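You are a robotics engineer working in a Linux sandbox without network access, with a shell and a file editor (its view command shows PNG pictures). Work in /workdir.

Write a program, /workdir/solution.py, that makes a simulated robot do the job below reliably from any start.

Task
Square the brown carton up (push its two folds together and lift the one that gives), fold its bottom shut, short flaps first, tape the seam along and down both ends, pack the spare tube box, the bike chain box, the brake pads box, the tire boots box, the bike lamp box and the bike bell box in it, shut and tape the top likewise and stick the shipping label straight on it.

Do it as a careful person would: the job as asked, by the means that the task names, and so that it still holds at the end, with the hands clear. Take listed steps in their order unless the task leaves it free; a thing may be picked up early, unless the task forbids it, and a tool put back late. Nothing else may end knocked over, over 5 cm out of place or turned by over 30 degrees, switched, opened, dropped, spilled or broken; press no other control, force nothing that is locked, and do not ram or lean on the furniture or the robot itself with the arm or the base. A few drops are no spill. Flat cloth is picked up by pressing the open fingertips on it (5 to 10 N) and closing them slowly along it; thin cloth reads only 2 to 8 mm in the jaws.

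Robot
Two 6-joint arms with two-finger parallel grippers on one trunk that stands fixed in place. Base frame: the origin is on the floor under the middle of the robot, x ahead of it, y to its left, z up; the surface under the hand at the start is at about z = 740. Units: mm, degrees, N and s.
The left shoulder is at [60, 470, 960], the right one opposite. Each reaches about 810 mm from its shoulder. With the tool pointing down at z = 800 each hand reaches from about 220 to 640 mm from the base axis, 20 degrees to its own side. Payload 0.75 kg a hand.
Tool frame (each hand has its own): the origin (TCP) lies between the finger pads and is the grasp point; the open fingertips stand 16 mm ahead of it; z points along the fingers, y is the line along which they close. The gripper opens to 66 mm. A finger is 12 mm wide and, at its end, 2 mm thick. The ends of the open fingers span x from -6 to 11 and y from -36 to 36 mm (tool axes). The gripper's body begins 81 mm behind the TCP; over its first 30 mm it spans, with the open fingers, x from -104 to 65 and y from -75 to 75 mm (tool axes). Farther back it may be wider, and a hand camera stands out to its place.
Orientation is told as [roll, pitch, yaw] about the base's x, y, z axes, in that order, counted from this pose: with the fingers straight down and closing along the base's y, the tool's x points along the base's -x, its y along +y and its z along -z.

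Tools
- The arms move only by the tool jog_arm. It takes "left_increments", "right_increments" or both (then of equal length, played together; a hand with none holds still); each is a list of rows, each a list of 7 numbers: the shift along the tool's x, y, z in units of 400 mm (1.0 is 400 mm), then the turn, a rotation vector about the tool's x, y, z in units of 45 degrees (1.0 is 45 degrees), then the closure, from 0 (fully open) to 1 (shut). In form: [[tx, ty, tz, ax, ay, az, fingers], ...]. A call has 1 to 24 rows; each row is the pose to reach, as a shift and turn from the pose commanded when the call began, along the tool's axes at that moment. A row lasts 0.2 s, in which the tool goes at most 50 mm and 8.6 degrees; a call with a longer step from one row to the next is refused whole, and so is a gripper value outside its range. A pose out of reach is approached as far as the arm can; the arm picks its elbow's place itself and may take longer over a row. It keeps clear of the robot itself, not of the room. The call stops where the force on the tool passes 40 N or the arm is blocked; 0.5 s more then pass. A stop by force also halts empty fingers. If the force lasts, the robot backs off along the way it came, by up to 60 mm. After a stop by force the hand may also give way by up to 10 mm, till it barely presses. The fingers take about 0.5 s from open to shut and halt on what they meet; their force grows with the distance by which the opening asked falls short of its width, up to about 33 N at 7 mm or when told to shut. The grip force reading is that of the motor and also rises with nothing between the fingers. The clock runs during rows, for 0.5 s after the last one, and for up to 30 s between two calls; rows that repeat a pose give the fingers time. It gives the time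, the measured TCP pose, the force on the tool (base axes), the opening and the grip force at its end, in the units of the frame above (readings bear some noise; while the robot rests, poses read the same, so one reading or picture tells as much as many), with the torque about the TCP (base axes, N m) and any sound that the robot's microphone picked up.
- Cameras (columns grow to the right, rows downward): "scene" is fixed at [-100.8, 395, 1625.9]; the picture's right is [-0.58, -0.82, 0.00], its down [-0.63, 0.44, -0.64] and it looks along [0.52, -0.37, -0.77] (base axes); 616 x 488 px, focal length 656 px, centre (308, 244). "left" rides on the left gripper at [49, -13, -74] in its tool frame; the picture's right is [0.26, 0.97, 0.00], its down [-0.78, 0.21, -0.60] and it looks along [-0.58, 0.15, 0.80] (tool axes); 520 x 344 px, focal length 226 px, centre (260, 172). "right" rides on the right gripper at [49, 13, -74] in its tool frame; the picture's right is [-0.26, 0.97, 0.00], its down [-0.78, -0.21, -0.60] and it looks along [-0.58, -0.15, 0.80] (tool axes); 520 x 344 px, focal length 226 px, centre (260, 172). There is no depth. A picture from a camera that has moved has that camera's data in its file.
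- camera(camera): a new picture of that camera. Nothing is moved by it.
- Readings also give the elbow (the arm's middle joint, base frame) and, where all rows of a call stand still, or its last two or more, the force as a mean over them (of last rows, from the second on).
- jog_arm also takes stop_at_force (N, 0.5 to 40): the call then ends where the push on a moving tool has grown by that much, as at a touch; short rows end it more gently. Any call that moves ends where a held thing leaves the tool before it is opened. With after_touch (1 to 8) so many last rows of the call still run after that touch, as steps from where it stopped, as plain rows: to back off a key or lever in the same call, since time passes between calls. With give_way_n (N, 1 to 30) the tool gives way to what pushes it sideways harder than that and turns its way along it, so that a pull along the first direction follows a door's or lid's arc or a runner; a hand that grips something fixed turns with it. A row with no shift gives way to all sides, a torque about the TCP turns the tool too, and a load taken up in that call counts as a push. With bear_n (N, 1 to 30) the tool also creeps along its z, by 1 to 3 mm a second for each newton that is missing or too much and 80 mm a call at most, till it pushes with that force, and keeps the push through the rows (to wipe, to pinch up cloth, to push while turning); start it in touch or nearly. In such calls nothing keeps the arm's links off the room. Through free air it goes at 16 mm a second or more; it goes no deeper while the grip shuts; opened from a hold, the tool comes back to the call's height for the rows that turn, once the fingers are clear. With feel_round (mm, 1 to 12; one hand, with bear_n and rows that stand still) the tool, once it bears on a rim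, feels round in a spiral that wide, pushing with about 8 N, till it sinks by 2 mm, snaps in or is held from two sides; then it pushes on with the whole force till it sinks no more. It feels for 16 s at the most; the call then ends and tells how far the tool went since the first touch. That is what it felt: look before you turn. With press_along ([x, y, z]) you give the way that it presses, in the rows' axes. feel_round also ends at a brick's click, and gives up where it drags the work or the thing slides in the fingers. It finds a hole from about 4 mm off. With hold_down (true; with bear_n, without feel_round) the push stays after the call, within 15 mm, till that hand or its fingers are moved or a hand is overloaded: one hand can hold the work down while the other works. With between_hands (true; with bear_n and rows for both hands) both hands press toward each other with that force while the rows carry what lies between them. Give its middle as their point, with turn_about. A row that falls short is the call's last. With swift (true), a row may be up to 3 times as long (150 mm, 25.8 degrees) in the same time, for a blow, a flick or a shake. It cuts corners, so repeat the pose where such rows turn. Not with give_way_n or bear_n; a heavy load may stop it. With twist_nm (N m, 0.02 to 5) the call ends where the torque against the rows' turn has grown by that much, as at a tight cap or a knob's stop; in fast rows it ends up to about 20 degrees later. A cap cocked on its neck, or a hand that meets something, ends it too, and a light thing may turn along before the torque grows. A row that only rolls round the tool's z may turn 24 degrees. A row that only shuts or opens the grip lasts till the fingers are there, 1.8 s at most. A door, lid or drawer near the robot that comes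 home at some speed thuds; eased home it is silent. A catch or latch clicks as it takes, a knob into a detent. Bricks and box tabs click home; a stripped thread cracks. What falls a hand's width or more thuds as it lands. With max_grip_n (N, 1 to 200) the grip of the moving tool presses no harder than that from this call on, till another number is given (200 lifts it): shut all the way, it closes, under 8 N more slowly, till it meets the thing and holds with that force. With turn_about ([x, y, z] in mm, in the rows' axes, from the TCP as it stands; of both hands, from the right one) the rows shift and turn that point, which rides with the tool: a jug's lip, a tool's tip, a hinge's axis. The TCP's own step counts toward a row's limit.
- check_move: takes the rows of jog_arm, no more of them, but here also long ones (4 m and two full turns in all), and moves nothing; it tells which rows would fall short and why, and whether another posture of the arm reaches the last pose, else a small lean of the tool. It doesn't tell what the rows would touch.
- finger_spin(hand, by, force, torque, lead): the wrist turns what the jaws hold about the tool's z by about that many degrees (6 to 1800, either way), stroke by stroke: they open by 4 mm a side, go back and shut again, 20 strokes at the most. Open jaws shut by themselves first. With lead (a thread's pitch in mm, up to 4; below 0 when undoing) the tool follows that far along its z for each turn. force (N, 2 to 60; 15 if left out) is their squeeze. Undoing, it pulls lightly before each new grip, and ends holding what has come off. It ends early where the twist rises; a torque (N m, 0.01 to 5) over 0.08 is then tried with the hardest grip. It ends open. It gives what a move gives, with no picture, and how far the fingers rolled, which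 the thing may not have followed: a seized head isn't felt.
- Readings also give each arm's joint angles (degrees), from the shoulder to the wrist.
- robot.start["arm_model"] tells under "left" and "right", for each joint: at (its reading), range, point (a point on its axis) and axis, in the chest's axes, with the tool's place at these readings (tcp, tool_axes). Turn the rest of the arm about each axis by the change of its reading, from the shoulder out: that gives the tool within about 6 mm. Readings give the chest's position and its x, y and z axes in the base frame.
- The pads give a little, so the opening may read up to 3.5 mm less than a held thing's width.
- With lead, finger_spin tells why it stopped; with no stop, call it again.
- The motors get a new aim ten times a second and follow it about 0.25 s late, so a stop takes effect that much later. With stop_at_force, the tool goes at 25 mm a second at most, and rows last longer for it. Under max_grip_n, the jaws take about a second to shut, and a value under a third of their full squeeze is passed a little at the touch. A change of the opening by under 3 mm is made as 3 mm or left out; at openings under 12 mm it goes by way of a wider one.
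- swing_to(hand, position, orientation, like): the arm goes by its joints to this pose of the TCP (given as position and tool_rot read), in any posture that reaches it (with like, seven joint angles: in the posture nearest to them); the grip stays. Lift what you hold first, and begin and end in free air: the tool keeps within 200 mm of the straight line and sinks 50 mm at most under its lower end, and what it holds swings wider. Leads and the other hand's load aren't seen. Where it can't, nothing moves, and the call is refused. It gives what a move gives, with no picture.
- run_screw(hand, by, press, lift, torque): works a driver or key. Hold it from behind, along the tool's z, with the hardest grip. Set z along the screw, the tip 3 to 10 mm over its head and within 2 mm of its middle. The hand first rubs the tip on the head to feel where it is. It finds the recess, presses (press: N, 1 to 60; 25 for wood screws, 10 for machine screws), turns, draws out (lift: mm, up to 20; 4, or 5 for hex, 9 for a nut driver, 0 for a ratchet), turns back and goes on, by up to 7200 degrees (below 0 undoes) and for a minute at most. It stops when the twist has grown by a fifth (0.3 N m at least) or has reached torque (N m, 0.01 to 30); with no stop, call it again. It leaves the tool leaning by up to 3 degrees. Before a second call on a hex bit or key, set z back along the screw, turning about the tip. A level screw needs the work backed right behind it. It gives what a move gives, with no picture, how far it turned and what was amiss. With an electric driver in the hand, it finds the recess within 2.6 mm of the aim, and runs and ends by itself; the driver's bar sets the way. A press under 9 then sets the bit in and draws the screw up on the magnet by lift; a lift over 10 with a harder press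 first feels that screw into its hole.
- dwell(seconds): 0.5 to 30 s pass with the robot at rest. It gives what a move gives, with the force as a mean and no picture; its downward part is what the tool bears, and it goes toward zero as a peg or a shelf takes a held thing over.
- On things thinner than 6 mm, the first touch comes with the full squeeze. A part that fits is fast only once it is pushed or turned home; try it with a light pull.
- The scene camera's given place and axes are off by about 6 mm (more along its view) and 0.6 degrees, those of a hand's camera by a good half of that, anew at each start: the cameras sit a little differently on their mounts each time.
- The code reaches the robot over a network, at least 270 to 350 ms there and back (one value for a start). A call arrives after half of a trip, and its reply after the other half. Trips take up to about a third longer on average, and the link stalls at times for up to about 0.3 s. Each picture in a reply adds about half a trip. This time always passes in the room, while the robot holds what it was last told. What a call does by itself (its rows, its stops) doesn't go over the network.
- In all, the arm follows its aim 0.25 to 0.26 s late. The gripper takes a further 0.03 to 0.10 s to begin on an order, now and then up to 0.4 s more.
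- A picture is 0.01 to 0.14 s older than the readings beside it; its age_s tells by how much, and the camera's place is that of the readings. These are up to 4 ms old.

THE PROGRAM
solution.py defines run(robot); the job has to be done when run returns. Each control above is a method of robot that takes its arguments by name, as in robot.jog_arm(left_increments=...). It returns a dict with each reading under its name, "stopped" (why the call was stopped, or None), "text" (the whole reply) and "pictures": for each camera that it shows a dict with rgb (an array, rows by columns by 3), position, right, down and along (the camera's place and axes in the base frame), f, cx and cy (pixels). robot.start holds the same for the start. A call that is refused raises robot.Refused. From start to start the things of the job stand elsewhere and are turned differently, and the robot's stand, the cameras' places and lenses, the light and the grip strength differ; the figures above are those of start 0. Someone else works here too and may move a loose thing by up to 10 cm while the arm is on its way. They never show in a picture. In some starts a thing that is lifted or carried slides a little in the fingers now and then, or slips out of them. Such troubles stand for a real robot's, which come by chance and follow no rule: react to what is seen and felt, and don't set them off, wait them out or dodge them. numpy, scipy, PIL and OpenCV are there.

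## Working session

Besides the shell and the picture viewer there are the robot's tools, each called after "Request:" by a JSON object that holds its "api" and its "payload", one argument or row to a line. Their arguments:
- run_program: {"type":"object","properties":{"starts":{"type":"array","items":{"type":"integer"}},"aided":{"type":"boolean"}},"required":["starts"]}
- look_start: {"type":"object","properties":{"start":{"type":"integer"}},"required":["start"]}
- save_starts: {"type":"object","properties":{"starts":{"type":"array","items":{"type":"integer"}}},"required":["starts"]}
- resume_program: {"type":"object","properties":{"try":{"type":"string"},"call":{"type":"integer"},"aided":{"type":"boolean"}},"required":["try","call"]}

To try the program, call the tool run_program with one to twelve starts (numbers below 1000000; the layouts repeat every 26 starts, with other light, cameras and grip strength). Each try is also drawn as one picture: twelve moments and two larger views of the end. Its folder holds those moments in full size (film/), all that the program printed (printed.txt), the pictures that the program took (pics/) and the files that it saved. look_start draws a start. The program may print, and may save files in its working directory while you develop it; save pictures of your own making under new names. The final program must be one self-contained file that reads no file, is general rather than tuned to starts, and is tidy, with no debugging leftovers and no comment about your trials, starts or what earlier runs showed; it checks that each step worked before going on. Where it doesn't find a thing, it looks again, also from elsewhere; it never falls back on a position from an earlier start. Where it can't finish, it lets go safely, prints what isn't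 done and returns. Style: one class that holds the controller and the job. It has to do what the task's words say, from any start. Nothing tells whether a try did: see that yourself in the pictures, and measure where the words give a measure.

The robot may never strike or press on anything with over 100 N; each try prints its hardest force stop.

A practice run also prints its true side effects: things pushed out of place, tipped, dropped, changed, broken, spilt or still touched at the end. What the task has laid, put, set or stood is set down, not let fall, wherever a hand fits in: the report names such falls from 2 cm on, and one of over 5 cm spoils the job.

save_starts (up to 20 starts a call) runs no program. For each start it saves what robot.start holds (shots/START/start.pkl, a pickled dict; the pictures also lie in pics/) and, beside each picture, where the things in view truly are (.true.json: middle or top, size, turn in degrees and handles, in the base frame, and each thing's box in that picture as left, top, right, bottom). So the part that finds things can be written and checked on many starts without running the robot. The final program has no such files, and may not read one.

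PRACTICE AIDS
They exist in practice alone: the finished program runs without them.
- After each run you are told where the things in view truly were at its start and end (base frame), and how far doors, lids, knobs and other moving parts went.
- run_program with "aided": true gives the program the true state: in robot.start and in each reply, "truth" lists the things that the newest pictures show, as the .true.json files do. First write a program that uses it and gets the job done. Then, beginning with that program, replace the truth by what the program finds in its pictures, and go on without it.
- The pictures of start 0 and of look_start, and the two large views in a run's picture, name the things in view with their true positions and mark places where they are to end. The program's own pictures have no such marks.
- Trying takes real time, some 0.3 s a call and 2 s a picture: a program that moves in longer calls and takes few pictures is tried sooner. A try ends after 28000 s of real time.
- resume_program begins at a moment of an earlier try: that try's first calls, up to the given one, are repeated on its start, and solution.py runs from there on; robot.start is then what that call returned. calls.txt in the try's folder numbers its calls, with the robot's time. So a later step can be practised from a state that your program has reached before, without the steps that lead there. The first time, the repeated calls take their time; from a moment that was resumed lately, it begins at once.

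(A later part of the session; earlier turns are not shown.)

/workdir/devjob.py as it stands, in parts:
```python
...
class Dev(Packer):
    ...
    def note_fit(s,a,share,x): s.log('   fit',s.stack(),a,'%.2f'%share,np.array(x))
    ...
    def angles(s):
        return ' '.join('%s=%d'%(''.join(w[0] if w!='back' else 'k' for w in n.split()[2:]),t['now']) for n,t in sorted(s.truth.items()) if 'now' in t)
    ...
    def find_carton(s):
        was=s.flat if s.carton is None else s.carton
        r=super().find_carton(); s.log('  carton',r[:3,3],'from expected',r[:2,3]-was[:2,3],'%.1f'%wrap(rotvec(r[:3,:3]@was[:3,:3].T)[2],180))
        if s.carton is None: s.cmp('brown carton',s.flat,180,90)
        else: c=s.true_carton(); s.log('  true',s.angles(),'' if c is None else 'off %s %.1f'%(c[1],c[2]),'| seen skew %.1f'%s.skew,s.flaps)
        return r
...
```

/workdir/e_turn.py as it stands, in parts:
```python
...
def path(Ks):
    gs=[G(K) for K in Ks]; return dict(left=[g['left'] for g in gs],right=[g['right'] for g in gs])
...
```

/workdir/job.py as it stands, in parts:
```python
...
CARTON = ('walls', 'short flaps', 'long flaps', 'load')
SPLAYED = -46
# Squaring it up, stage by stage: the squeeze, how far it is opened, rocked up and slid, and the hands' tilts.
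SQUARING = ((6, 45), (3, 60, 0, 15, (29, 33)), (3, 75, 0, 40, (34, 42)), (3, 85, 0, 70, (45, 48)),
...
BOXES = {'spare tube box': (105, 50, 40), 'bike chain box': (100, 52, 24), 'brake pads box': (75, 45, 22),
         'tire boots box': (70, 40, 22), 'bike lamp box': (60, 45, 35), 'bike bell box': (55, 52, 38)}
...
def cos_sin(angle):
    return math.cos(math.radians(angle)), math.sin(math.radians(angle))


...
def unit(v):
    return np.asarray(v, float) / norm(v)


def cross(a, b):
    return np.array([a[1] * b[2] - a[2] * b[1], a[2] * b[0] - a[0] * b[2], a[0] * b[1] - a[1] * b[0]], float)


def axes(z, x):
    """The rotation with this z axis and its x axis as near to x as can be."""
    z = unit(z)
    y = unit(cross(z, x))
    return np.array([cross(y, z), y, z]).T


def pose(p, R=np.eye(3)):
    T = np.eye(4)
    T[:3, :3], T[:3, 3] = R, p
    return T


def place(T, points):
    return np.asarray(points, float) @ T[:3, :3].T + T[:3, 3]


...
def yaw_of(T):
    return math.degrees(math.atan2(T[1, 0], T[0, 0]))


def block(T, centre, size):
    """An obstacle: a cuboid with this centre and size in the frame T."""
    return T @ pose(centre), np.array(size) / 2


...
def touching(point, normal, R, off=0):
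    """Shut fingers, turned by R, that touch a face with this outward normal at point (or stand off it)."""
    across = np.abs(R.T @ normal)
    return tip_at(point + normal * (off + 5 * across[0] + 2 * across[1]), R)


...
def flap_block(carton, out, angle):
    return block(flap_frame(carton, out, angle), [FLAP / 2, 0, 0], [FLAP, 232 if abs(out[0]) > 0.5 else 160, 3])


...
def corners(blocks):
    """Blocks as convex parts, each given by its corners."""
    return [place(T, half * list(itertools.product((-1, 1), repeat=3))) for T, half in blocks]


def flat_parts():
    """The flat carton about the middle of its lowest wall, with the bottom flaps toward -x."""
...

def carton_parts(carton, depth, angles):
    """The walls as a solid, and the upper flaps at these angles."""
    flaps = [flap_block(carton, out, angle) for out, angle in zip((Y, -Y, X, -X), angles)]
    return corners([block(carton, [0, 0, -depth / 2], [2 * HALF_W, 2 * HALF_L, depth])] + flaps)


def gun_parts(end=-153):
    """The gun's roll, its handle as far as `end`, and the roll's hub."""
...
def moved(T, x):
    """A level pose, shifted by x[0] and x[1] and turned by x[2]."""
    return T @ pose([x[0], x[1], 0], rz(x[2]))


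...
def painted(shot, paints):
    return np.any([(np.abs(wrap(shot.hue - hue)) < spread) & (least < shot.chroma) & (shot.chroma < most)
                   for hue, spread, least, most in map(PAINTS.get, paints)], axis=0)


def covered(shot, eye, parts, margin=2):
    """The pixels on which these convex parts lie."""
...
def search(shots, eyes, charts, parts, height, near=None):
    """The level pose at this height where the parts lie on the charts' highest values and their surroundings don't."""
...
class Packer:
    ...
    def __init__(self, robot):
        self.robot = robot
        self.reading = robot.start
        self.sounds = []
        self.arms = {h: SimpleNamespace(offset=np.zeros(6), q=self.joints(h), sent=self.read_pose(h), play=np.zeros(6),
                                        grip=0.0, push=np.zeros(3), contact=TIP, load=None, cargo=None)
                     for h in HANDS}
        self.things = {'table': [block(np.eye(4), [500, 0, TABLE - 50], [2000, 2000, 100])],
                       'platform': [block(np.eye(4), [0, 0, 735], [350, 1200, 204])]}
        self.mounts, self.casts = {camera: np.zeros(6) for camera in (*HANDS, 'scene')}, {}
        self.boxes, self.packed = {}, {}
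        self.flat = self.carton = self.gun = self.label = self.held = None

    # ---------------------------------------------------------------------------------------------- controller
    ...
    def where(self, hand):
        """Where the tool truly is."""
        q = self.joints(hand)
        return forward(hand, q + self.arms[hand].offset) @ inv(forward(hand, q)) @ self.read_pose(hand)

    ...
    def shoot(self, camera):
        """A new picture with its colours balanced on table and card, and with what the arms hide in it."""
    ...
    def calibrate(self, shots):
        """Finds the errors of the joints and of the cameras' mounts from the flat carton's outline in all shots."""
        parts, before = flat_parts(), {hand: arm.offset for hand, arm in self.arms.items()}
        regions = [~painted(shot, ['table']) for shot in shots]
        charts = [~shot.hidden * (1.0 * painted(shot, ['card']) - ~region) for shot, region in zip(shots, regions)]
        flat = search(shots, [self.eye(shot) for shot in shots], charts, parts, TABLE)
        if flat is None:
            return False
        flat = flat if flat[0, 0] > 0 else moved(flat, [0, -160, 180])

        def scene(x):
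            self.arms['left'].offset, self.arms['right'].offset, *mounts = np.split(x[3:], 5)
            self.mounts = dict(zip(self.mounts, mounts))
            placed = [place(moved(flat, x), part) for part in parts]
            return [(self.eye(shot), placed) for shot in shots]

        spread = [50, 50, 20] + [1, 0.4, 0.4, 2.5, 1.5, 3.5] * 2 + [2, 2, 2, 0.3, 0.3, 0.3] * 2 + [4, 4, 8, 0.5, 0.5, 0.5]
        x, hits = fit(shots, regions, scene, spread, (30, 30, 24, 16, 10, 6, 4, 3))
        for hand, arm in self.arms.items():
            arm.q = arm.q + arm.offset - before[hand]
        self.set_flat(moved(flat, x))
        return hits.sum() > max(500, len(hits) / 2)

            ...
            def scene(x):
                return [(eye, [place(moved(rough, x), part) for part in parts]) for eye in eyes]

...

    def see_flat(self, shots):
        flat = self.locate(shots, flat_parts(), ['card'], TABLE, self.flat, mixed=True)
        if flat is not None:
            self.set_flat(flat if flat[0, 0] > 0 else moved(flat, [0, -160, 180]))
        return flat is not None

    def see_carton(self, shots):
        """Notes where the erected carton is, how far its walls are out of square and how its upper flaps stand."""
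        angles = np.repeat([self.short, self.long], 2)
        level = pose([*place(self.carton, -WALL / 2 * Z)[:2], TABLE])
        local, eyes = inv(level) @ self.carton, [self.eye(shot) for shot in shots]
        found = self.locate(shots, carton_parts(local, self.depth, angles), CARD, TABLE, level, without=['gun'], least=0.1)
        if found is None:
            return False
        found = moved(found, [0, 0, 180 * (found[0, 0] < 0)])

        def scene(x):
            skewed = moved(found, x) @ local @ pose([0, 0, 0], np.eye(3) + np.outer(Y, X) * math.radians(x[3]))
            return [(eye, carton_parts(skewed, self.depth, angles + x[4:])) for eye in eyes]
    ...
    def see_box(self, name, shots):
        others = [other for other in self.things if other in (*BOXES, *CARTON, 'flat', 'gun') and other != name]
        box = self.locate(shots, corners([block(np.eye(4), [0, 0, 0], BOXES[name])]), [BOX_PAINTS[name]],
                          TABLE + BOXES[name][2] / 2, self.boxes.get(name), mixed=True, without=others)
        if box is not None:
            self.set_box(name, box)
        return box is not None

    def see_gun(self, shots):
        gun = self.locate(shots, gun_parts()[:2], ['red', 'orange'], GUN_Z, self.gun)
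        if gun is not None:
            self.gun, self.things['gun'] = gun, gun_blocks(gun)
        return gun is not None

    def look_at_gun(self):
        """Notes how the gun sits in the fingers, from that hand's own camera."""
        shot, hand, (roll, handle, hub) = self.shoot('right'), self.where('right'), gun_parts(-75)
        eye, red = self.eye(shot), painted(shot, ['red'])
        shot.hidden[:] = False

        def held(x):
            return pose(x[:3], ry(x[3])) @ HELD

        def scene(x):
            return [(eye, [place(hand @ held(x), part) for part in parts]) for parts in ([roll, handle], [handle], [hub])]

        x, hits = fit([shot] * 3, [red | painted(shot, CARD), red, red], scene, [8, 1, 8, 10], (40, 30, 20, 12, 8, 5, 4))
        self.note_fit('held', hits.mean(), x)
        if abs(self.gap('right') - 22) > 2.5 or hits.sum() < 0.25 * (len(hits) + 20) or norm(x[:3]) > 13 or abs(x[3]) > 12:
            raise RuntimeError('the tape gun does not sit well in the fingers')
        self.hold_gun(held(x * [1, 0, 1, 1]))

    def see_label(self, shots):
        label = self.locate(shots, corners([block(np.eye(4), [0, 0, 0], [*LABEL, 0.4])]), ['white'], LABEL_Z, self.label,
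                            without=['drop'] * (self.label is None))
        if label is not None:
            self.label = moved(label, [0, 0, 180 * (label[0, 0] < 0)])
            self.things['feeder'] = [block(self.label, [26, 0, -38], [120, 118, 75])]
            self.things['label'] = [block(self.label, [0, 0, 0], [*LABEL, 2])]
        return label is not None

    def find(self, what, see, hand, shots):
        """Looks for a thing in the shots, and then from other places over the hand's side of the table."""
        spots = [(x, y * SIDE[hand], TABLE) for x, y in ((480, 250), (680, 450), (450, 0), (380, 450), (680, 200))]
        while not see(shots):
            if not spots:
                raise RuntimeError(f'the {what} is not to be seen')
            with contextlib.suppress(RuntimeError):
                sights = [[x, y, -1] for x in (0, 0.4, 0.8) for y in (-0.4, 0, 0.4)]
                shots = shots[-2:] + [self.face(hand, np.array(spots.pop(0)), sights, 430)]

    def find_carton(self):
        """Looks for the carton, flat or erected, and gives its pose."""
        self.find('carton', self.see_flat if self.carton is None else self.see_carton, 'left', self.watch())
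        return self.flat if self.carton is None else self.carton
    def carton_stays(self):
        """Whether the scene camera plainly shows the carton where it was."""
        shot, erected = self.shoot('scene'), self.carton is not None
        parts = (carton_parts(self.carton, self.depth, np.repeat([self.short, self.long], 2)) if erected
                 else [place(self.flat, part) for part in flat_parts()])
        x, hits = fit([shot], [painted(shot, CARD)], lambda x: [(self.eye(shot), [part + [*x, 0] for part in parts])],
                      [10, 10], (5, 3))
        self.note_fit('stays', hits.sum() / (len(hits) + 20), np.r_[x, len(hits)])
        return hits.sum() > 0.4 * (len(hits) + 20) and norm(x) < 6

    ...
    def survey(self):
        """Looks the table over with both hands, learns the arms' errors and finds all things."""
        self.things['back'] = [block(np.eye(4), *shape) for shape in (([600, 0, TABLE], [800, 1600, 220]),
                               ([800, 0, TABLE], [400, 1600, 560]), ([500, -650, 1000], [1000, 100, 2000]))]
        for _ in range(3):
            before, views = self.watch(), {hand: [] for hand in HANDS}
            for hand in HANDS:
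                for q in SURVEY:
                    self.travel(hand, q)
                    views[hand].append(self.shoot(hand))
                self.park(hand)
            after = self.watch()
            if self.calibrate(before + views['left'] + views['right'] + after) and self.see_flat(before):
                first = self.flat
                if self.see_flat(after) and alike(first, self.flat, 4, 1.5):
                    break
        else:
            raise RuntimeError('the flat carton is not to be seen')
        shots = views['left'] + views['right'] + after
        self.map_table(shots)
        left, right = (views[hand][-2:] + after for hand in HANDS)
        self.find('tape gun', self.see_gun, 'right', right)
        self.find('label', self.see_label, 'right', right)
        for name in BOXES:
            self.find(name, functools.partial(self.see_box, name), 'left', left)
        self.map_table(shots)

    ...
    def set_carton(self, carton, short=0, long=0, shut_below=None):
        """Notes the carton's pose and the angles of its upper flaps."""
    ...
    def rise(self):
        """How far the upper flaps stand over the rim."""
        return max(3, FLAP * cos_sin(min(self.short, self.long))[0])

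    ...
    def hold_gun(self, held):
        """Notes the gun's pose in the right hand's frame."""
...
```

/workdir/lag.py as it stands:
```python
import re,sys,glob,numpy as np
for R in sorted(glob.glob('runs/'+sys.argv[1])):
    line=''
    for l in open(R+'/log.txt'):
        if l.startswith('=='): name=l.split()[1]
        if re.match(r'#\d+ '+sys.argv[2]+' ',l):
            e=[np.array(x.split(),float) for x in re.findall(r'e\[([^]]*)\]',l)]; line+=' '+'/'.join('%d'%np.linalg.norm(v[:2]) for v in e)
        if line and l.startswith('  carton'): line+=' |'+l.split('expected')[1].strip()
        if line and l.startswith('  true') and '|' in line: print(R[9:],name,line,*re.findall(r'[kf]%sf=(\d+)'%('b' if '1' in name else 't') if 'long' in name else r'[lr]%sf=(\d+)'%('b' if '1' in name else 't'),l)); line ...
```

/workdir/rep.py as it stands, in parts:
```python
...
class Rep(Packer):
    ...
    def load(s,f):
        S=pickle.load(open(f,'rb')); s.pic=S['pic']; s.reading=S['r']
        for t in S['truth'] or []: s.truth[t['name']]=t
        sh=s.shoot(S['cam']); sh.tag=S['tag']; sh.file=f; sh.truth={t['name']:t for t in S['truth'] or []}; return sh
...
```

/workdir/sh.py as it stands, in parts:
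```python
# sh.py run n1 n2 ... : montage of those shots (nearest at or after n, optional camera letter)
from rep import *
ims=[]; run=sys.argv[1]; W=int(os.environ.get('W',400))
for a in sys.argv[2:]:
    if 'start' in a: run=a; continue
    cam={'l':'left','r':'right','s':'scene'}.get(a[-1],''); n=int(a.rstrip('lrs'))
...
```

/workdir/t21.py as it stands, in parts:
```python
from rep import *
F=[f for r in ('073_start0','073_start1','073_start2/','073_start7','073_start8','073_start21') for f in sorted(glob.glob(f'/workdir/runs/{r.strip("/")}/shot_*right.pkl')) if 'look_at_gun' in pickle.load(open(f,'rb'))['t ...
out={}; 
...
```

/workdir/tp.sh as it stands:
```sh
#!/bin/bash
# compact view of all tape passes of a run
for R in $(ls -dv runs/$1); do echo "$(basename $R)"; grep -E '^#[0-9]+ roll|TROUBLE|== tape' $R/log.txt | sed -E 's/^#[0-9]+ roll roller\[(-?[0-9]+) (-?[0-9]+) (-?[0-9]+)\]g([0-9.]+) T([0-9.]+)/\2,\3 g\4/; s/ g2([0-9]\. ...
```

```bash
cd /workdir && for S in 1 2; do grep -E '^==|^  carton|^  true k|fit see_carton' runs/073_start$S/log.txt | sed -n '/== tape1/,$p' | sed -E 's/ (kbf|fbf|lbf|rbf|lw|rw)=-?[0-9]+//g; s/ +/ /g; s/fit see_carton<find carton ([0-9.]+).*/\1/; s/from expected/d/' | tr '\n' ' ' | sed 's/ 0\.[0-9][0-9] /\n&/g' | cut -c1-200; echo; done | head -40
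```

```text
== tape1 
 0.75  carton [416.1 -59.9 921. ] d [13.1 43.4] -16.6  true ktf=2 kw=90 ltf=0 off [-3.1 -6.7 4.6 0.8] 12.7 | seen skew 0.2 [100. 100. 53.5 55.3] 
 0.78  carton [ 399.4 -120.6 921. ] d [-0.6 -0.6] 0.2  true ktf=0 kw=91 ftf=0 off [-0.1 0.4 0.1 0.7] 0.8 | seen skew -0.7 [100. 100. 52.7 54.5] 
 0.85  carton [ 399.3 -119.8 921. ] d [-0.1 0.8] 0.2  true ktf=1 kw=91 ftf=0 ltf=0 rtf=0 off [0.1 0.7 0.1 0.8] 0.9 | seen skew -0.8 [100. 100. 88. 89.] == over 
 0.80  carton [421.7 -11.3 921. ] d [1.7 1.7] 0.6  true kw=91 ftf=0 ltf=0 rtf=0 off [-0.7 -0.7 -0.3 0.8] 0.9 | seen skew -1.7 [100. 100. 88. 88.1] 
 0.87  carton [467.1 -11.7 823. ] d [5.1 0.6] -0.4  true kw=91 ftf=1 ltf=0 rtf=0 off [-0.6 -0.7 0.5 0.5] 1.0 | seen skew -2.0 [100. 100. 88.7 90.3] 
 0.80  carton [403.8 -12.2 844. ] d [3.8 0.8] -0.3  true ktf=0 kw=91 ftf=1 ltf=0 rtf=0 off [ 0.3 -0.7 1. -1.4] 0.8 | seen skew 1.8 [1.8 0.3 1.2 3.4] == open 
 0.83  carton [384.8 -1.9 844. ] d [0.5 1.8] -1.2  true ktf=0 kw=91 ftf=1 ltf=0 rtf=0 off [-0.5 -1. 0.8 -1.2] 0.8 | seen skew 1.2 [0.3 0.6 0.4 2.1] 
 0.90  carton [374.9 0. 844. ] d [-1.1 0. ] 0.7  true ktf=0 kw=91 ftf=1 ltf=0 rtf=0 off [ 0.1 -1. 0.6 -1.2] 0.9 | seen skew 1.2 [0.7 1. 0.6 1.6] 
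 0.76  carton [376.2 -3.3 844. ] d [ 1.3 -3.3] 0.2  true ktf=-45 kw=91 ftf=-45 ltf=0 rtf=0 off [-0.7 -0.5 0.8 -1.2] 1.0 | seen skew 1.3 [ 0.4 0.5 -44.3 -44.7] == chain == pads == tube == bell == lamp 
 0.76  carton [376.3 -3.6 844. ] d [ 0.1 -0.3] 0.6  true ktf=-45 kw=91 ftf=-45 ltf=0 rtf=0 off [-0.9 -0.4 0.1 -1.4] 1.1 | seen skew 1.0 [ 0.7 0.4 -44.4 -42.7] 
 0.75  carton [399.5 2.7 844. ] d [-0.5 2.7] -3.1  true ktf=-45 kw=91 ftf=-45 ltf=0 rtf=0 off [-0.8 0. 1.2 -1.2] 0.9 | seen skew 0.8 [ -3.3 -0.2 -44. -45.5] 
 0.69  carton [399.7 3.3 844. ] d [0.2 0.6] -0.2  true ktf=-45 kw=91 ftf=-45 ltf=88 rtf=90 off [-0.9 -0.7 1.5 -1.2] 0.8 | seen skew 0.7 [100. 100. -43.6 -45.1] == long2 
 0.67  carton [401.8 -0.1 844. ] d [ 1.8 -0.1] 2.0  true ktf=-45 kw=91 ftf=-45 ltf=88 rtf=90 off [-0.8 -0.6 0.1 -1.3] 0.9 | seen skew 1.2 [100. 100. -43.7 -41.7] 
 0.70  carton [401.3 1.4 844. ] d [-0.5 1.5] -0.9  true ktf=53 kw=91 ftf=53 ltf=88 rtf=90 off [-0.8 -1.3 0.8 -1.3] 0.7 | seen skew 1.1 [100. 100. 55.6 53. ] == tape2 
 0.65  carton [ 400.1 -119.9 844. ] d [0.1 0.1] 1.8  true ktf=52 kw=91 ftf=53 ltf=88 rtf=90 off [ 0.1 0.3 1.4 -1.4] 0.7 | seen skew 2.5 [100. 100. 57.5 55.4] 
 0.70  carton [ 404.8 -114. 844. ] d [4.6 5.9] -3.5  true ktf=42 kw=91 ftf=53 ltf=88 rtf=90 off [-0. -0.1 1.2 -1.4] 0.9 | seen skew 2.2 [100. 100. 64.1 45.9] 
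 0.80  carton [ 403.9 -114. 844. ] d [-0.8 -0. ] 0.2  true ktf=90 kw=91 ftf=90 ltf=90 rtf=90 off [ 0.8 -0. 1. -1.4] 0.9 | seen skew 3.4 [100. 100. 89.2 92.3] == label 

== tape1 
 0.90  carton [ 396.8 -106.8 921. ] d [0.7 0.1] 0.3  true ktf=1 kw=92 ftf=0 ltf=0 off [-2. -2.3 -0.5 0.8] 1.2 | seen skew -1.5 [100. 100. 90.2 96.3] == over 
 0.89  carton [ 397.1 -106.7 921. ] d [0.3 0. ] 0.2  true kw=92 ftf=0 rtf=0 off [-2.1 -1.8 -0.8 0.8] 1.2 | seen skew -1.3 [100. 100. 95.3 94.3] 
 0.78  carton [395.7 -33.1 921. ] d [-4.3 1.9] 1.9  true ktf=1 kw=92 ftf=0 ltf=0 rtf=0 off [-6.8 -5.7 -3.7 0.5] 10.0 | seen skew -1.8 [100. 100. 89.2 94.8] 
 0.78  carton [395.2 -33.8 921. ] d [-0.5 -0.6] -0.1  true kw=92 ltf=0 rtf=0 off [ 0.3 -3. -0.5 0.8] 0.9 | seen skew -1.8 [100. 100. 86.5 87.9] 
 0.70  carton [462.6 -7.7 823. ] d [0.6 3.4] -0.7  true kw=92 ftf=0 ltf=0 rtf=0 off [ 0.7 -4.5 -0.2 0.4] 1.4 | seen skew -3.9 [100. 100. 89. 89.8] 
 0.73  carton [462.9 -7.3 823. ] d [0.3 0.3] 0.0  true ktf=0 kw=92 ftf=0 ltf=0 rtf=0 off [ 0.5 -4.6 0.1 0.4] 1.4 | seen skew -3.9 [100. 100. 88.8 89.9] 
 0.81  carton [401.3 -10.5 844. ] d [1.3 2.5] -0.2  true ktf=0 kw=92 ftf=0 ltf=0 rtf=0 off [ 0. -3.1 0.5 -1.3] 1.0 | seen skew 1.8 [-5. 2.2 3.9 2.8] == open 
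 0.80  carton [401.5 -10. 844. ] d [0.1 0.5] 0.1  true ktf=0 kw=92 ftf=0 ltf=0 rtf=0 off [-0.1 -4. 0.3 -1.2] 1.0 | seen skew 1.5 [-5. 1.9 3. 3.1] 
 0.87  carton [375.5 -0.5 844. ] d [-0.5 -0.5] -0.2  true ktf=0 kw=92 ftf=0 ltf=0 rtf=0 off [-0.5 -2.6 0.2 -1.2] 1.1 | seen skew 1.6 [-0.1 5.3 2.9 3.8] 
 0.73  carton [375.3 1.2 844. ] d [-0.2 1.7] -0.3  true ktf=-46 kw=92 ftf=-45 ltf=0 rtf=0 off [-1.3 -3.7 0.9 -1.3] 1.1 | seen skew 0.8 [ 1.2 2. -45.4 -48.3] == chain == pads == tube == bell == lamp ==
 0.73  carton [375.3 1.1 844. ] d [-0. -0.2] 0.2  true ktf=-46 kw=92 ftf=-45 ltf=0 rtf=0 off [-1.2 -3.4 0.6 -1.4] 1.1 | seen skew 0.7 [ 3. 0.8 -45.2 -48.6] 
 0.63  carton [376. 1.4 844. ] d [0.7 0.4] 0.5  true ktf=-46 kw=92 ftf=-45 ltf=88 rtf=90 off [-1.2 -3. 0.1 -1.4] 1.1 | seen skew 1.1 [100. 100. -46.2 -47.7] == long2 
 0.62  carton [399.2 24.5 844. ] d [-0.8 -0.5] -0.3  true ktf=-46 kw=92 ftf=-45 ltf=88 rtf=90 off [-1.5 -3.5 0.1 -1.4] 1.1 | seen skew 1.4 [100. 100. -47.1 -49.2] 
 0.62  carton [399.4 24.4 844. ] d [ 0.2 -0.1] 0.0  true ktf=-46 kw=92 ftf=-45 ltf=88 rtf=90 off [-1.7 -3.4 0.1 -1.4] 1.1 | seen skew 1.4 [100. 100. -47.7 -49.5] 
 0.63  carton [399. 24.1 844. ] d [-0.4 -0.3] -0.2  true ktf=52 kw=92 ftf=53 ltf=88 rtf=90 off [-1.3 -3.1 0.3 -1.4] 1.1 | seen skew 1.2 [100. 100. 57.3 54.1] == tape2 
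 0.64  carton [399.1 24.2 844. ] d [0.2 0.1] 0.0  true ktf=52 kw=92 ftf=53 ltf=88 rtf=90 off [-1.4 -3.2 0.3 -1.4] 1.1 | seen skew 1.2 [100. 100. 57.3 54.2] 
 0.61  carton [ 401.5 -118.7 844. ] d [1.5 1.3] 2.0  true ktf=52 kw=92 ftf=53 ltf=88 rtf=90 off [-1.7 -2.3 1.4 -1.4] 1.1 | seen skew 2.7 [100. 100. 60.2 56.9]  fit see_carton<confirm_carton carton
 0.82 [-0.8 0.3 0.3 2.1 0. 0. 9.3 0.2] 
 0.83  carton [ 401. -119.7 844. ] d [-1.8 -3.4] -0.1  true ktf=90 kw=92 ftf=90 ltf=90 rtf=90 off [-1.4 -1.3 1. -1.4] 1.1 | seen skew 2.6 [100. 100. 91.7 91.2] == label 
```

```bash
cd /workdir && head -c 600 runs/073_start1/printed.txt; for S in 1 2; do grep -E '^==|  in |true .* box|move_box.*g[0-9]' runs/073_start$S/log.txt | sed -n '/== chain/,/== short2/p' | awk '/^==/{print; next} /  in /{last=$0; a[$2 $3]=$0; next} {print} END{for(k in a) print a[k]}' | sed -E 's/ +/ /g; s/e\[.*\]g/ g/' | tr '\n' ';' | sed 's/==/\n/g; s/; in/\n in/g' | cut -c1-220; done | head -40; W=400 C=4 python3 sh.py 073_start2 582l 590l 596l 614l 620l 638l 657l 663l 675l 682l 697l 703l
```

```text
 chain; true bike chain box off [-0.4 0.5] 0.6 z 752.0 tilt 0;#588 move_box l[564 240 751] g51.6;#589 move_box l[560 243 833] g51.6;#601 move_box l[453 5 947] g59.6;
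 pads; true brake pads box off [-4.8 0.3] 0.6 z 751.0 tilt 0;#610 move_box l[419 334 747] g44.1;#611 move_box l[421 334 839] g44.1;#621 move_box l[345 -73 946] g53.1;
 tube; true spare tube box off [-3.4 1.2] 1.1 z 760.0 tilt 0;#629 move_box l[580 360 759] g49.3;#630 move_box l[582 361 847] g49.3;#639 move_box l[382 -14 950] g58.3;
 bell; true bike bell box off [-4.2 -1.8] 1.1 z 759.0 tilt 0;#648 move_box l[276 232 755] g51.0;#649 move_box l[278 232 849] g51.0;#659 move_box l[402 -40 946] g60.0;
 lamp; true bike lamp box off [-5.5 -1.2] 0.7 z 757.0 tilt 0;#668 move_box l[344 389 754] g44.0;#669 move_box l[345 388 845] g44.0;#679 move_box l[363 11 947] g53.0;
 boots; true tire boots box off [-2.8 -0.8] 0.1 z 751.0 tilt 0;#688 move_box l[425 258 748] g39.0;#689 move_box l[426 257 839] g39.0;#698 move_box l[361 15 938] g48.0;
 short2
 in tire boots box [ 3.5 -1.4 -1. ] 0 0 [819.0, 841.0]
 in brake pads box [ 1.2 -6.2 -1. ] 0 0 [747.0, 769.0]
 in bike chain box [-2.1 3.6 -1. ] 2 0 [747.0, 771.0]
 in bike lamp box [ 2.1 -1.5 -1.5] 0 0 [784.0, 819.0]
 in bike bell box [ 3.4 0.8 -1. ] 1 0 [784.0, 822.0]
 in spare tube box [ 4.4 0.8 -1. ] 0 0 [744.0, 784.0];

 chain; true bike chain box off [ 2.4 -3.7] -0.1 z 752.0 tilt 0;#585 move_box l[525 228 750] g51.5;#586 move_box l[521 230 834] g51.5;#595 move_box l[443 20 946] g59.4;
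 pads; true brake pads box off [ 2.9 -1. ] -0.6 z 751.0 tilt 0;#607 move_box l[410 318 749] g44.0;#608 move_box l[407 319 839] g44.0;#619 move_box l[340 -59 944] g53.0;
 tube; true spare tube box off [ 4.1 -3.7] -0.6 z 760.0 tilt 0;#627 move_box l[563 384 759] g49.1;#628 move_box l[563 384 847] g49.1;#637 move_box l[382 -9 948] g58.1;
 bell; true bike bell box off [ 2.1 -0.2] 0.1 z 759.0 tilt 0;#648 move_box l[313 261 757] g50.8;#649 move_box l[312 260 848] g50.8;#662 move_box l[402 -34 944] g59.8;
 lamp; true bike lamp box off [ 3.4 -0.4] -0.4 z 757.0 tilt 0;#671 move_box l[316 358 753] g44.0;#672 move_box l[315 357 845] g44.0;#681 move_box l[362 16 943] g52.8;
 boots; true tire boots box off [1.8 0. ] -0.6 z 751.0 tilt 0;#691 move_box l[393 245 749] g38.7;#692 move_box l[394 245 838] g38.7;#702 move_box l[363 15 937] g47.7;
 short2
 in tire boots box [-1.3 -2. -1. ] 0 0 [819.0, 841.0]
 in brake pads box [-3.2 -8. -1. ] -1 0 [747.0, 769.0]
 in bike chain box [-1.8 0.2 -1. ] 3 0 [747.0, 771.0]
 in bike lamp box [-2.2 -0.1 -1.5] 0 0 [784.0, 819.0]
 in bike bell box [ 1.2 -1.8 -1. ] 0 0 [783.0, 822.0]
 in spare tube box [-0.4 -1.1 -1. ] 0 0 [744.0, 784.0];
```

View /workdir/v/a.png

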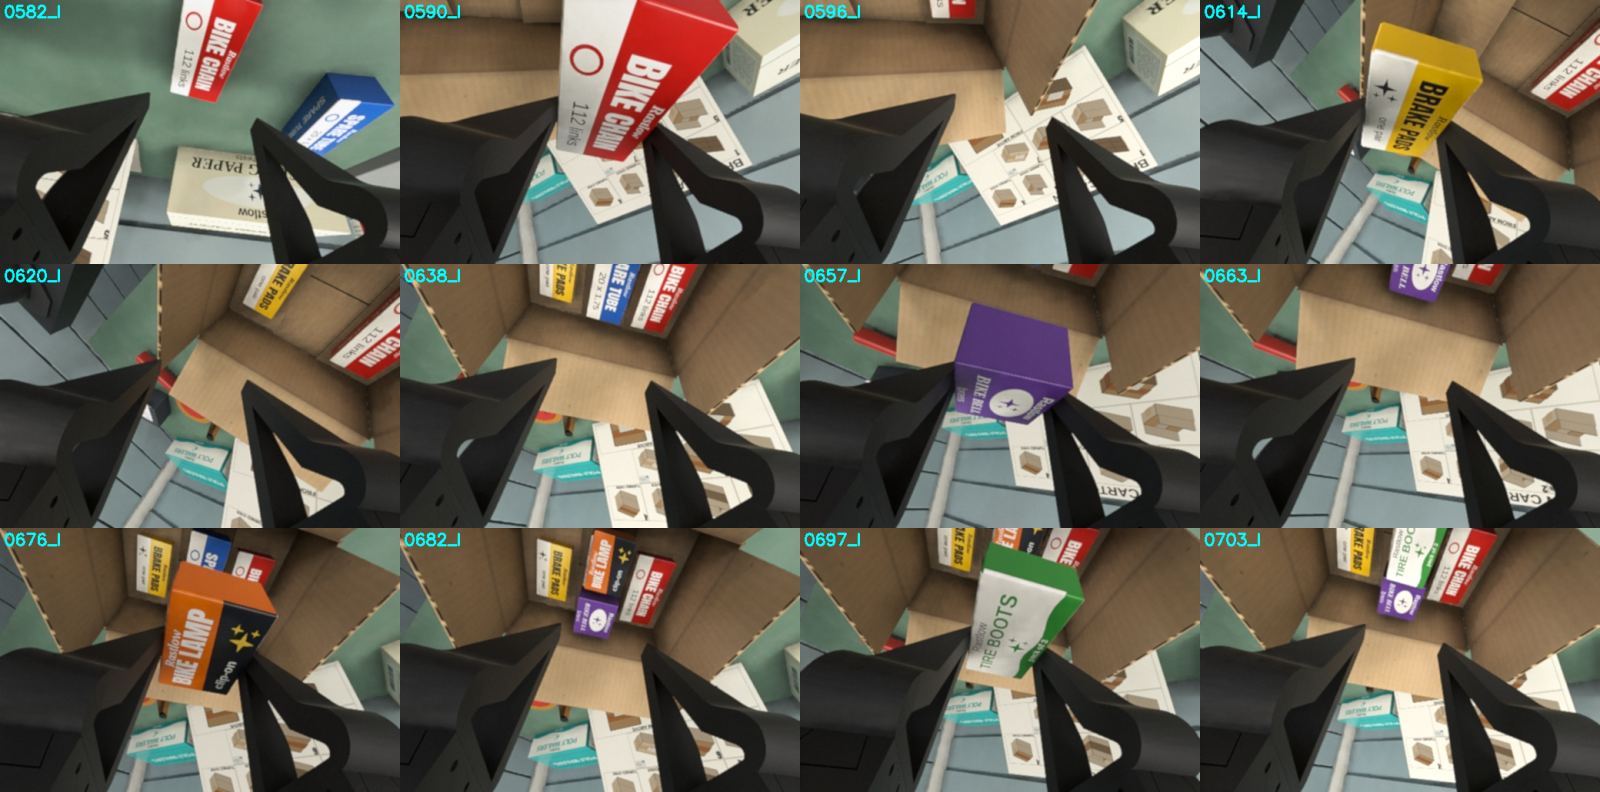

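```bash
cd /workdir && grep -E '^#[0-9]+ move ' runs/073_start1/log.txt | sed -n 6,14p | cut -c1-110; grep -A1 -m1 '^  carton.*823' runs/073_start1/log.txt | head -1; grep -E '^#[0-9]+ move ' runs/072_start5/log.txt | sed -n 6,13p | cut -c1-110; sed -n '/== label/,/#970/p' runs/073_start2/log.txt | grep -E '^#' | cut -c1-90 | grep -v take_label; grep -h 'red tape gun off' runs/073_start1/log.txt | head -1; python3 - <<'E'
import pickle,sys; sys.path.insert(0,'/workdir')
from devjob import *
for st in (1,2):
  for n in ('survey','tape2'):
    S=pickle.load(open(f'runs/073_start{st}/{n}.pkl','rb')); print(st,n,S['gun'][:2,3],round(yaw_of(S['gun'])))
E
```

```text
#98 move l[398 68 740]e[1 1 0]F[-6 6 3] r[337 -152 905]e[0 1 1]F[-4 -4 6]
#99 move l[394 63 769]e[-3 -2 -3]F[8 -4 -8] r[333 -165 905]e[-1 2 1]F[7 3 -2]
#100 move l[392 64 810]e[-5 -3 -1]F[9 -3 -7] r[333 -167 904]e[0 3 2]F[0 0 9]
#101 move l[404 67 835]e[9 10 -3]F[2 6 -6] r[336 -163 904]e[1 0 2]F[-8 -9 7]
#102 move l[412 66 856]e[20 21 -7]F[4 12 -8] r[345 -161 905]e[7 -6 2]F[-7 -15 8]
#103 move l[396 40 880]e[8 9 -4]F[3 3 -7] r[341 -148 898]e[0 -4 -4]F[-6 -6 2]
#104 move l[401 33 897]e[17 17 -5]F[4 9 -6] r[348 -142 895]e[4 -9 -6]F[-8 -16 1]
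#106 move l[393 54 851]e[0 2 2]F[0 1 2] r[344 -132 899]e[0 -1 -3]F[-6 -5 0]
#107 move l[398 72 792]e[-1 1 0]F[2 -1 3] r[344 -130 900]e[0 1 -3]F[-2 -2 -1]
  carton [294.5 -78.3 823. ] from expected [-25.9 -55.1] 2.7
#130 move l[404 56 741]e[0 0 1]F[-5 7 4] r[403 -170 904]e[-2 2 1]F[-1 -2 6]
#131 move l[400 53 770]e[-3 -2 -2]F[7 -5 -10] r[404 -182 904]e[-1 4 1]F[5 1 3]
#132 move l[402 54 811]e[-2 -2 0]F[6 -4 -7] r[404 -186 905]e[-1 4 3]F[1 -1 6] thud
#133 move l[411 52 834]e[7 6 -4]F[1 5 -6] r[409 -184 905]e[3 -3 2]F[-7 -6 5]
#134 move l[409 39 859]e[5 6 -5]F[2 4 -7] r[409 -178 901]e[4 -4 -1]F[-7 -7 2]
#135 move l[412 27 879]e[8 8 -4]F[0 7 -7] r[411 -170 900]e[6 -8 -2]F[-8 -12 0]
#136 move l[420 19 895]e[16 16 -7]F[0 9 -7] r[415 -166 897]e[10 -15 -4]F[-8 -14 1]
#138 move l[405 42 849]e[1 2 -1]F[-1 -1 3] r[406 -148 901]e[1 1 0]F[-7 -2 2]
#957 bend r[468 -499 974]e[2 0 -1]F[-7 -1 -3]
#959 set_grip r[469 -499 974]e[2 0 -1]F[-6 0 0]g25.1
#960 bend r[424 -473 857]e[-2 0 -3]F[1 1 3]g25.1
#966 bend r[390 -383 887]e[1 -11 1]F[-7 -2 -1]
#967 bend r[392 -159 957]e[-1 -1 1]F[-10 -4 0]
#970 stick_label r[392 -159 910]e[-1 -2 -1]F[-4 -1 1]
  true red tape gun off [-6.4 -1.7] -1.1 z 769.0 tilt 0
1 survey [ 416.4 -370.3] 8
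1 tape2 [ 413.7 -356.5] 26
2 survey [ 474.9 -325.8] 17
2 tape2 [ 476.9 -325.5] 21
```

```bash
cd /workdir && cat > jumps.py <<'E'
# things whose true place changed between shots, and the step in which it happened
import pickle,glob,sys,numpy as np
from devjob import *
for R in sorted(glob.glob('runs/'+sys.argv[1])):
    last={}; out=[]
    for f in sorted(glob.glob(R+'/shot_*scene.pkl')):
        S=pickle.load(open(f,'rb')); done=S['state']['done']; st=S['state']
        for t in S['truth'] or []:
            n=t['name']
            if 'centre' not in t or n.startswith('brown carton') and (n!='brown carton' or len(done)>1): continue
            if n in st['packed'] or 'gun' in n and st['held'] is not None or n in BOXES and n not in st['things'] and done: last.pop(n,0); continue
            c=np.array(t['centre'])
            if n in last and norm(c-last[n])>7: out.append('%s@%s(%s) %s'%(n,f[-14:-10],done[-1] if done else '',c-last[n]))
            last[n]=c
    print(R[5:],'; '.join(out)[:700])
E
python3 jumps.py '07[23]_*' 2>&1 | tail -12
```

```text
Traceback (most recent call last):
  File "/workdir/jumps.py", line 11, in <module>
    if n in st['packed'] or 'gun' in n and st['held'] is not None or n in BOXES and n not in st['things'] and done: last.pop(n,0); continue
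       ^^^^^^^^^^^^^^^^^
TypeError: argument of type 'bool' is not iterable
```

```bash
cd /workdir && python3 jumps.py '073_*' 2>&1 | tail -12
```

```text
073_start0 brown carton@0096(survey) [-26. -12.   0.]
073_start1 
073_start2 brown carton@0096(survey) [-85.   0.   0.]
073_start21 brown carton@0096(survey) [ -3. -13.   0.]
073_start7 brown carton@0104(survey) [  2. -56.   0.]
073_start8 brown carton@0096(survey) [ 14. -66.   0.]
```

```bash
cd /workdir && cp -r src src_073
cat > ed.py <<'E'
import re
def sub(f,a,b,n=1):
    s=open('/workdir/'+f).read(); assert s.count(a)>=1 and (n==0 or s.count(a)==n),(f,a[:60],s.count(a)); open('/workdir/'+f,'w').write(s.replace(a,b))
def func(f,name,new):
    """replace a function or method by name"""
    s=open('/workdir/'+f).read(); m=re.search(r'^( *)def %s\(.*?\n(?=\n*(?:\1(?:def |@|# ---)|[^ \n]|\Z))'%name,s,re.S|re.M); assert m,name
    rest=s[m.end():]
    open('/workdir/'+f,'w').write(s[:m.start()]+(new.strip('\n')+'\n'+rest if new else rest.lstrip('\n')))
P0,PB,P1,P2,P3=['src/'+n+'.py' for n in ('p0_head','p0b_pic','p1_ctl','p2_see','p3_job')]
E
python3 - <<'E'
from ed import *
sub(P0,"SPLAYED = -46\n","# The sides of its flaps, the short ones first, and the angles at which they rest: 0 is upright and 90 shut.\nSIDES = (Y, -Y, X, -X)\nSPLAYED, TUCKED, FOLDED = -46, 100, 52\n")
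func(P0,'on_wall','''
def on_wall(carton, out, depth, swing, flip, off, along, skew):
    """Shut fingers on the wall `out`, at a lean where they grip; swing turns the lean away from the carton's -z."""
    c, s = cos_sin(swing)
    lean = -Z * c + cross(out, Z) * s
    R = rot(47 * cross(lean, out)) @ axes(-out, flip * cross(out, lean))
    wall = pose(out * HALF_W) if out[0] else pose(out * HALF_L, rz(skew))
    return carton @ wall @ touching(cross(Z, out) * along - Z * depth, out, R, off)
''')
func(PB,'carton_parts','''
def sleeve_parts(opened):
    """The carton in the same frame, once its walls are opened by that angle."""
    c, s = cos_sin(opened)
    boards = [(0, 3), (0, -3), (3 * s, 3 * c), (-3 * s, -3 * c)]
    return [np.array([[x, y - c * up + dy, 3.4 + s * up + dz]
                      for x, y, up, (dy, dz) in itertools.product((130, -130), (115, -115), (0, 160), boards)])]


def carton_parts(carton, depth, angles):
    """The walls as a solid, and the upper flaps at these angles."""
    flaps = [flap_block(carton, out, angle) for out, angle in zip(SIDES, angles)]
    return corners([block(carton, [0, 0, -depth / 2], [2 * HALF_W, 2 * HALF_L, depth])] + flaps)


def label_parts(droop=0, curl=0):
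    """The label as it hangs from the fingertips: y along it, z up."""
    pieces = [LABEL[0] / 4 * rx(-38 - droop - (4 + curl) * i) @ Y for i in range(4)]
    line = np.cumsum([-12 * unit(pieces[0]), *pieces], axis=0)
    return [np.array([end + side * LABEL[1] / 2 * X for end in ends for side in (1, -1)]) for ends in zip(line, line[1:])]
''')
func(P2,'locate','''
    def charts(self, shots, paints, mixed=False, without=()):
        """Where in each shot a thing of these colours can be, and how much each pixel speaks for or against it.

        A mixed thing has other colours as well, and is told from the table alone. The things named in `without` are
        not looked at.
        """
        others = corners([b for name in without for b in self.things.get(name, [])])
        regions, charts = [], []
        for shot in shots:
            own = painted(shot, paints)
            regions.append(~painted(shot, ['table']) if mixed else binary_closing(own, iterations=2) | own)
            charts.append(np.where(shot.hidden | covered(shot, self.eye(shot), others), 0, 1.0 * own - ~regions[-1]))
        return regions, charts

    def locate(self, shots, parts, paints, height, near=None, least=0.3, **colouring):
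        """The level pose of a thing of this shape and colour and the share of its outline that is seen; or None and 0."""
        eyes, (regions, charts) = [self.eye(shot) for shot in shots], self.charts(shots, paints, **colouring)
        best, most = (None, 0), 0
        for attempt in range(near is None, 4):
            rough = search(shots, eyes, charts, parts, height, near) if attempt else near
            if rough is None:
                break

            def scene(x):
                return [(eye, [place(moved(rough, x), part) for part in parts]) for eye in eyes]

            x, hits = fit(shots, regions, scene, [20, 20, 10], (12, 8, 5, 3, 3))
            share = hits.sum() / (len(hits) + 10)
            masks = [covered(shot, *view) & (chart > 0) for shot, view, chart in zip(shots, scene(x), charts)]
            merit = share ** 2 * (sum(mask.sum() for mask in masks) - 20)
            self.note_fit(attempt, share, x)
            if share > least and merit > most:
                best, most = (moved(rough, x), share), merit
                if share > 0.55:
                    break
            if attempt:
                charts = [chart - mask for chart, mask in zip(charts, masks)]
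        return best

    def match_card(self, shots, near, shape, spread):
        """Lays shape(x) on the card at a level pose. Gives the share of its outline that is seen, its pose, and x."""
        eyes = [self.eye(shot) for shot in shots]

        def scene(x):
            parts = [place(moved(near, x), part) for part in shape(x[3:])]
            return [(eye, parts) for eye in eyes]

        x, hits = fit(shots, self.charts(shots, CARD)[0], scene, [20, 20, 10, *spread], (14, 10, 6, 4, 3))
        self.note_fit('card', hits.sum() / (len(hits) + 20), x)
        return hits.sum() / (len(hits) + 20), moved(near, x), x[3:]
''')
func(P2,'set_flat','''
    def set_flat(self, flat, opened=0):
        """Notes the pose of the carton that is not yet square, and how far it is opened."""
        (c, s), self.flat, self.opened = cos_sin(opened), flat, opened
        self.things['flat'] = [block(flat, [0, -up * c, 6 + up * s], [262, 230, 13]) for up in range(0, 161, 40)]
''')
func(P2,'see_flat','''
    def see_flat(self, shots):
        """Notes where the carton that is not yet square lies; once it has been pushed, also how far it is open."""
        flat, most = self.locate(shots, flat_parts(), ['card'], TABLE, self.flat, mixed=True)
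        opened = 0
        for guess in (88, 68, 48, 28, 12) if self.opened else ():
            near, _ = self.locate(shots, sleeve_parts(guess), CARD, TABLE, self.flat, 0.1, without=['gun'])
            if near is not None:
                near = moved(near, [0, 0, 180 * (near[0, 0] < 0)])
                share, near, x = self.match_card(shots, near, lambda x: sleeve_parts(guess + x[0]), [10])
                if share > most:
                    most, flat, opened = share, near, guess + x[0]
            if most > 0.6:
                break
        if most > 0.35:
            self.set_flat(flat if flat[0, 0] > 0 else moved(flat, [0, -160, 180]), opened * (opened > 6))
        return most > 0.35
''')
func(P2,'see_carton','''
    def match_carton(self, shots, carton):
        """The share of the erected carton's outline that is seen near this pose, its pose, its skew and its flaps."""
        level = pose([*place(carton, (self.rise() - self.depth) / 2 * Z)[:2], TABLE])
        local, flaps, (_, charts) = inv(level) @ carton, self.flaps, self.charts(shots, CARD, without=['gun'])
        level, _ = self.locate(shots, carton_parts(local, self.depth, flaps), CARD, TABLE, level, 0.1, without=['gun'])
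        if level is None:
            return 0, carton, 0, flaps
        level = moved(level, [0, 0, 180 * (level[0, 0] < 0)])

        def shape(x):
            return carton_parts(local @ pose([0, 0, 0], np.array([rz(x[0]) @ X, Y, Z]).T), self.depth, flaps + x[1:])

        def cover(angles):
            parts = carton_parts(level @ local, self.depth, angles)
            return (sum(chart[covered(shot, self.eye(shot), parts, 0)].sum() for shot, chart in zip(shots, charts))
                    - 60 * math.sqrt(np.abs(angles - flaps).sum()))

        for i in (2, 3, 0, 1):
            flaps = max([flaps] + [np.where(np.arange(4) == i, angle, flaps) for angle in range(-45, 91, 15)], key=cover)
        share, level, x = self.match_card(shots, level, shape, [2, 6, 6, 6, 6])
        return share, level @ local, x[0], flaps + x[1:]

    def see_carton(self, shots):
        """Notes where the erected carton is, how far its walls are out of square and how its upper flaps stand."""
        share, carton, skew, flaps = max((self.match_carton(shots, carton) for carton in (self.carton, *self.doubts)),
                                         key=lambda match: match[0])
        if share > 0.42:
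            self.doubts, self.skew = [], skew
            self.set_carton(carton, flaps)
        return share > 0.42
''')
sub(P2,"        box = self.locate(shots, corners([block(np.eye(4), [0, 0, 0], BOXES[name])]), [BOX_PAINTS[name]],\n                          TABLE","        box, _ = self.locate(shots, corners([block(np.eye(4), [0, 0, 0], BOXES[name])]), [BOX_PAINTS[name]],\n                             TABLE")
sub(P2,"gun = self.locate(","gun, _ = self.locate(")
sub(P2,"label = self.locate(shots, corners([block(np.eye(4), [0, 0, 0], [*LABEL, 0.4])]), ['white'], LABEL_Z, self.label,\n     ","label, _ = self.locate(shots, corners([block(np.eye(4), [0, 0, 0], [*LABEL, 0.4])]), ['white'], LABEL_Z, self.label,\n        ")
func(P2,'look_at_gun','''
    def look_at_gun(self):
        """Notes how the gun sits in the fingers, from that hand's own camera."""
        self.feel_gun()
        shot, hand, (roll, handle, hub) = self.shoot('right'), self.where('right'), gun_parts(-75)
        eye, red, matches = self.eye(shot), painted(shot, ['red']), []
        shot.hidden[:] = False

        def held(x):
            return pose(x[:3], ry(x[3]) @ rot(x[4] * HELD[:3, 2])) @ HELD

        def scene(x):
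            return [(eye, [place(hand @ held(x), part) for part in parts]) for parts in ([roll, handle], [handle], [hub])]

        for guess in np.outer((0, 7, 14, -6), [0, 0, 0, 1, 0]) + [-1.5, 0, 1, 0, 0]:
            x, hits = fit([shot] * 3, [red | painted(shot, CARD), red, red], lambda x: scene(guess + x), [4, 1, 1, 5, 1],
                          (14, 10, 6, 4, 4))
            matches.append((hits.sum() / (len(hits) + 20), guess + x))
        share, x = max(matches, key=lambda match: match[0])
        self.note_fit('held', share, x)
        if share < 0.25 or norm(x[:3]) > 13 or abs(x[3]) > 14:
            raise RuntimeError('the tape gun does not sit well in the fingers')
        self.hold_gun(held(x))

    def feel_gun(self):
        if abs(self.gap('right') - 23) > 4:
            raise RuntimeError('the tape gun is not in the fingers')

    def look_at_label(self, hanging):
        """How the label, which should hang in that frame, truly hangs from the right hand."""
        shots = [self.shoot(camera) for camera in (*HANDS, 'scene')]
        eyes, regions = [self.eye(shot) for shot in shots], self.charts(shots, ['white'])[0]

        def frame(x):
            return hanging @ pose(x[:3], rot(x[3] * rx(-30) @ Z))

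        def scene(x):
            return [(eye, [place(frame(x), part) for part in label_parts(*x[4:])]) for eye in eyes]

        matches = []
        for guess in np.outer((0, -10, 10, -20, 20), [0, 0, 0, 1, 0, 0]):
            x, hits = fit(shots, regions, lambda x: scene(guess + x), [3, 3, 1, 5, 5, 2], (14, 10, 6, 4, 3))
            matches.append((hits.sum() / (len(hits) + 10), guess + x))
        share, x = max(matches, key=lambda match: match[0])
        self.note_fit('label', share, x)
        return frame(x) if share > 0.3 else None
''')
sub(P2,"""        parts = (carton_parts(self.carton, self.depth, np.repeat([self.short, self.long], 2)) if erected
                 else [place(self.flat, part) for part in flat_parts()])""","""        parts = (carton_parts(self.carton, self.depth, self.flaps) if erected
                 else [place(self.flat, part) for part in (sleeve_parts(self.opened) if self.opened else flat_parts())])""")
sub(P1,"""        self.flat = self.carton = self.gun = self.label = self.held = None
""","""        self.flat = self.carton = self.gun = self.gun_home = self.label = self.held = None
        self.opened, self.skew, self.depth, self.flaps, self.doubts = 0, 0, WALL + FLAP, np.zeros(4), []
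""")
sub(P2,"""        self.find('label', self.see_label, 'right', right)
""","""        self.gun_home = self.gun
        self.find('label', self.see_label, 'right', right)
""")
E
grep -n 'self.short\|self.long' src/*.py | cut -c1-60 | wc -l
```

```text
11
```

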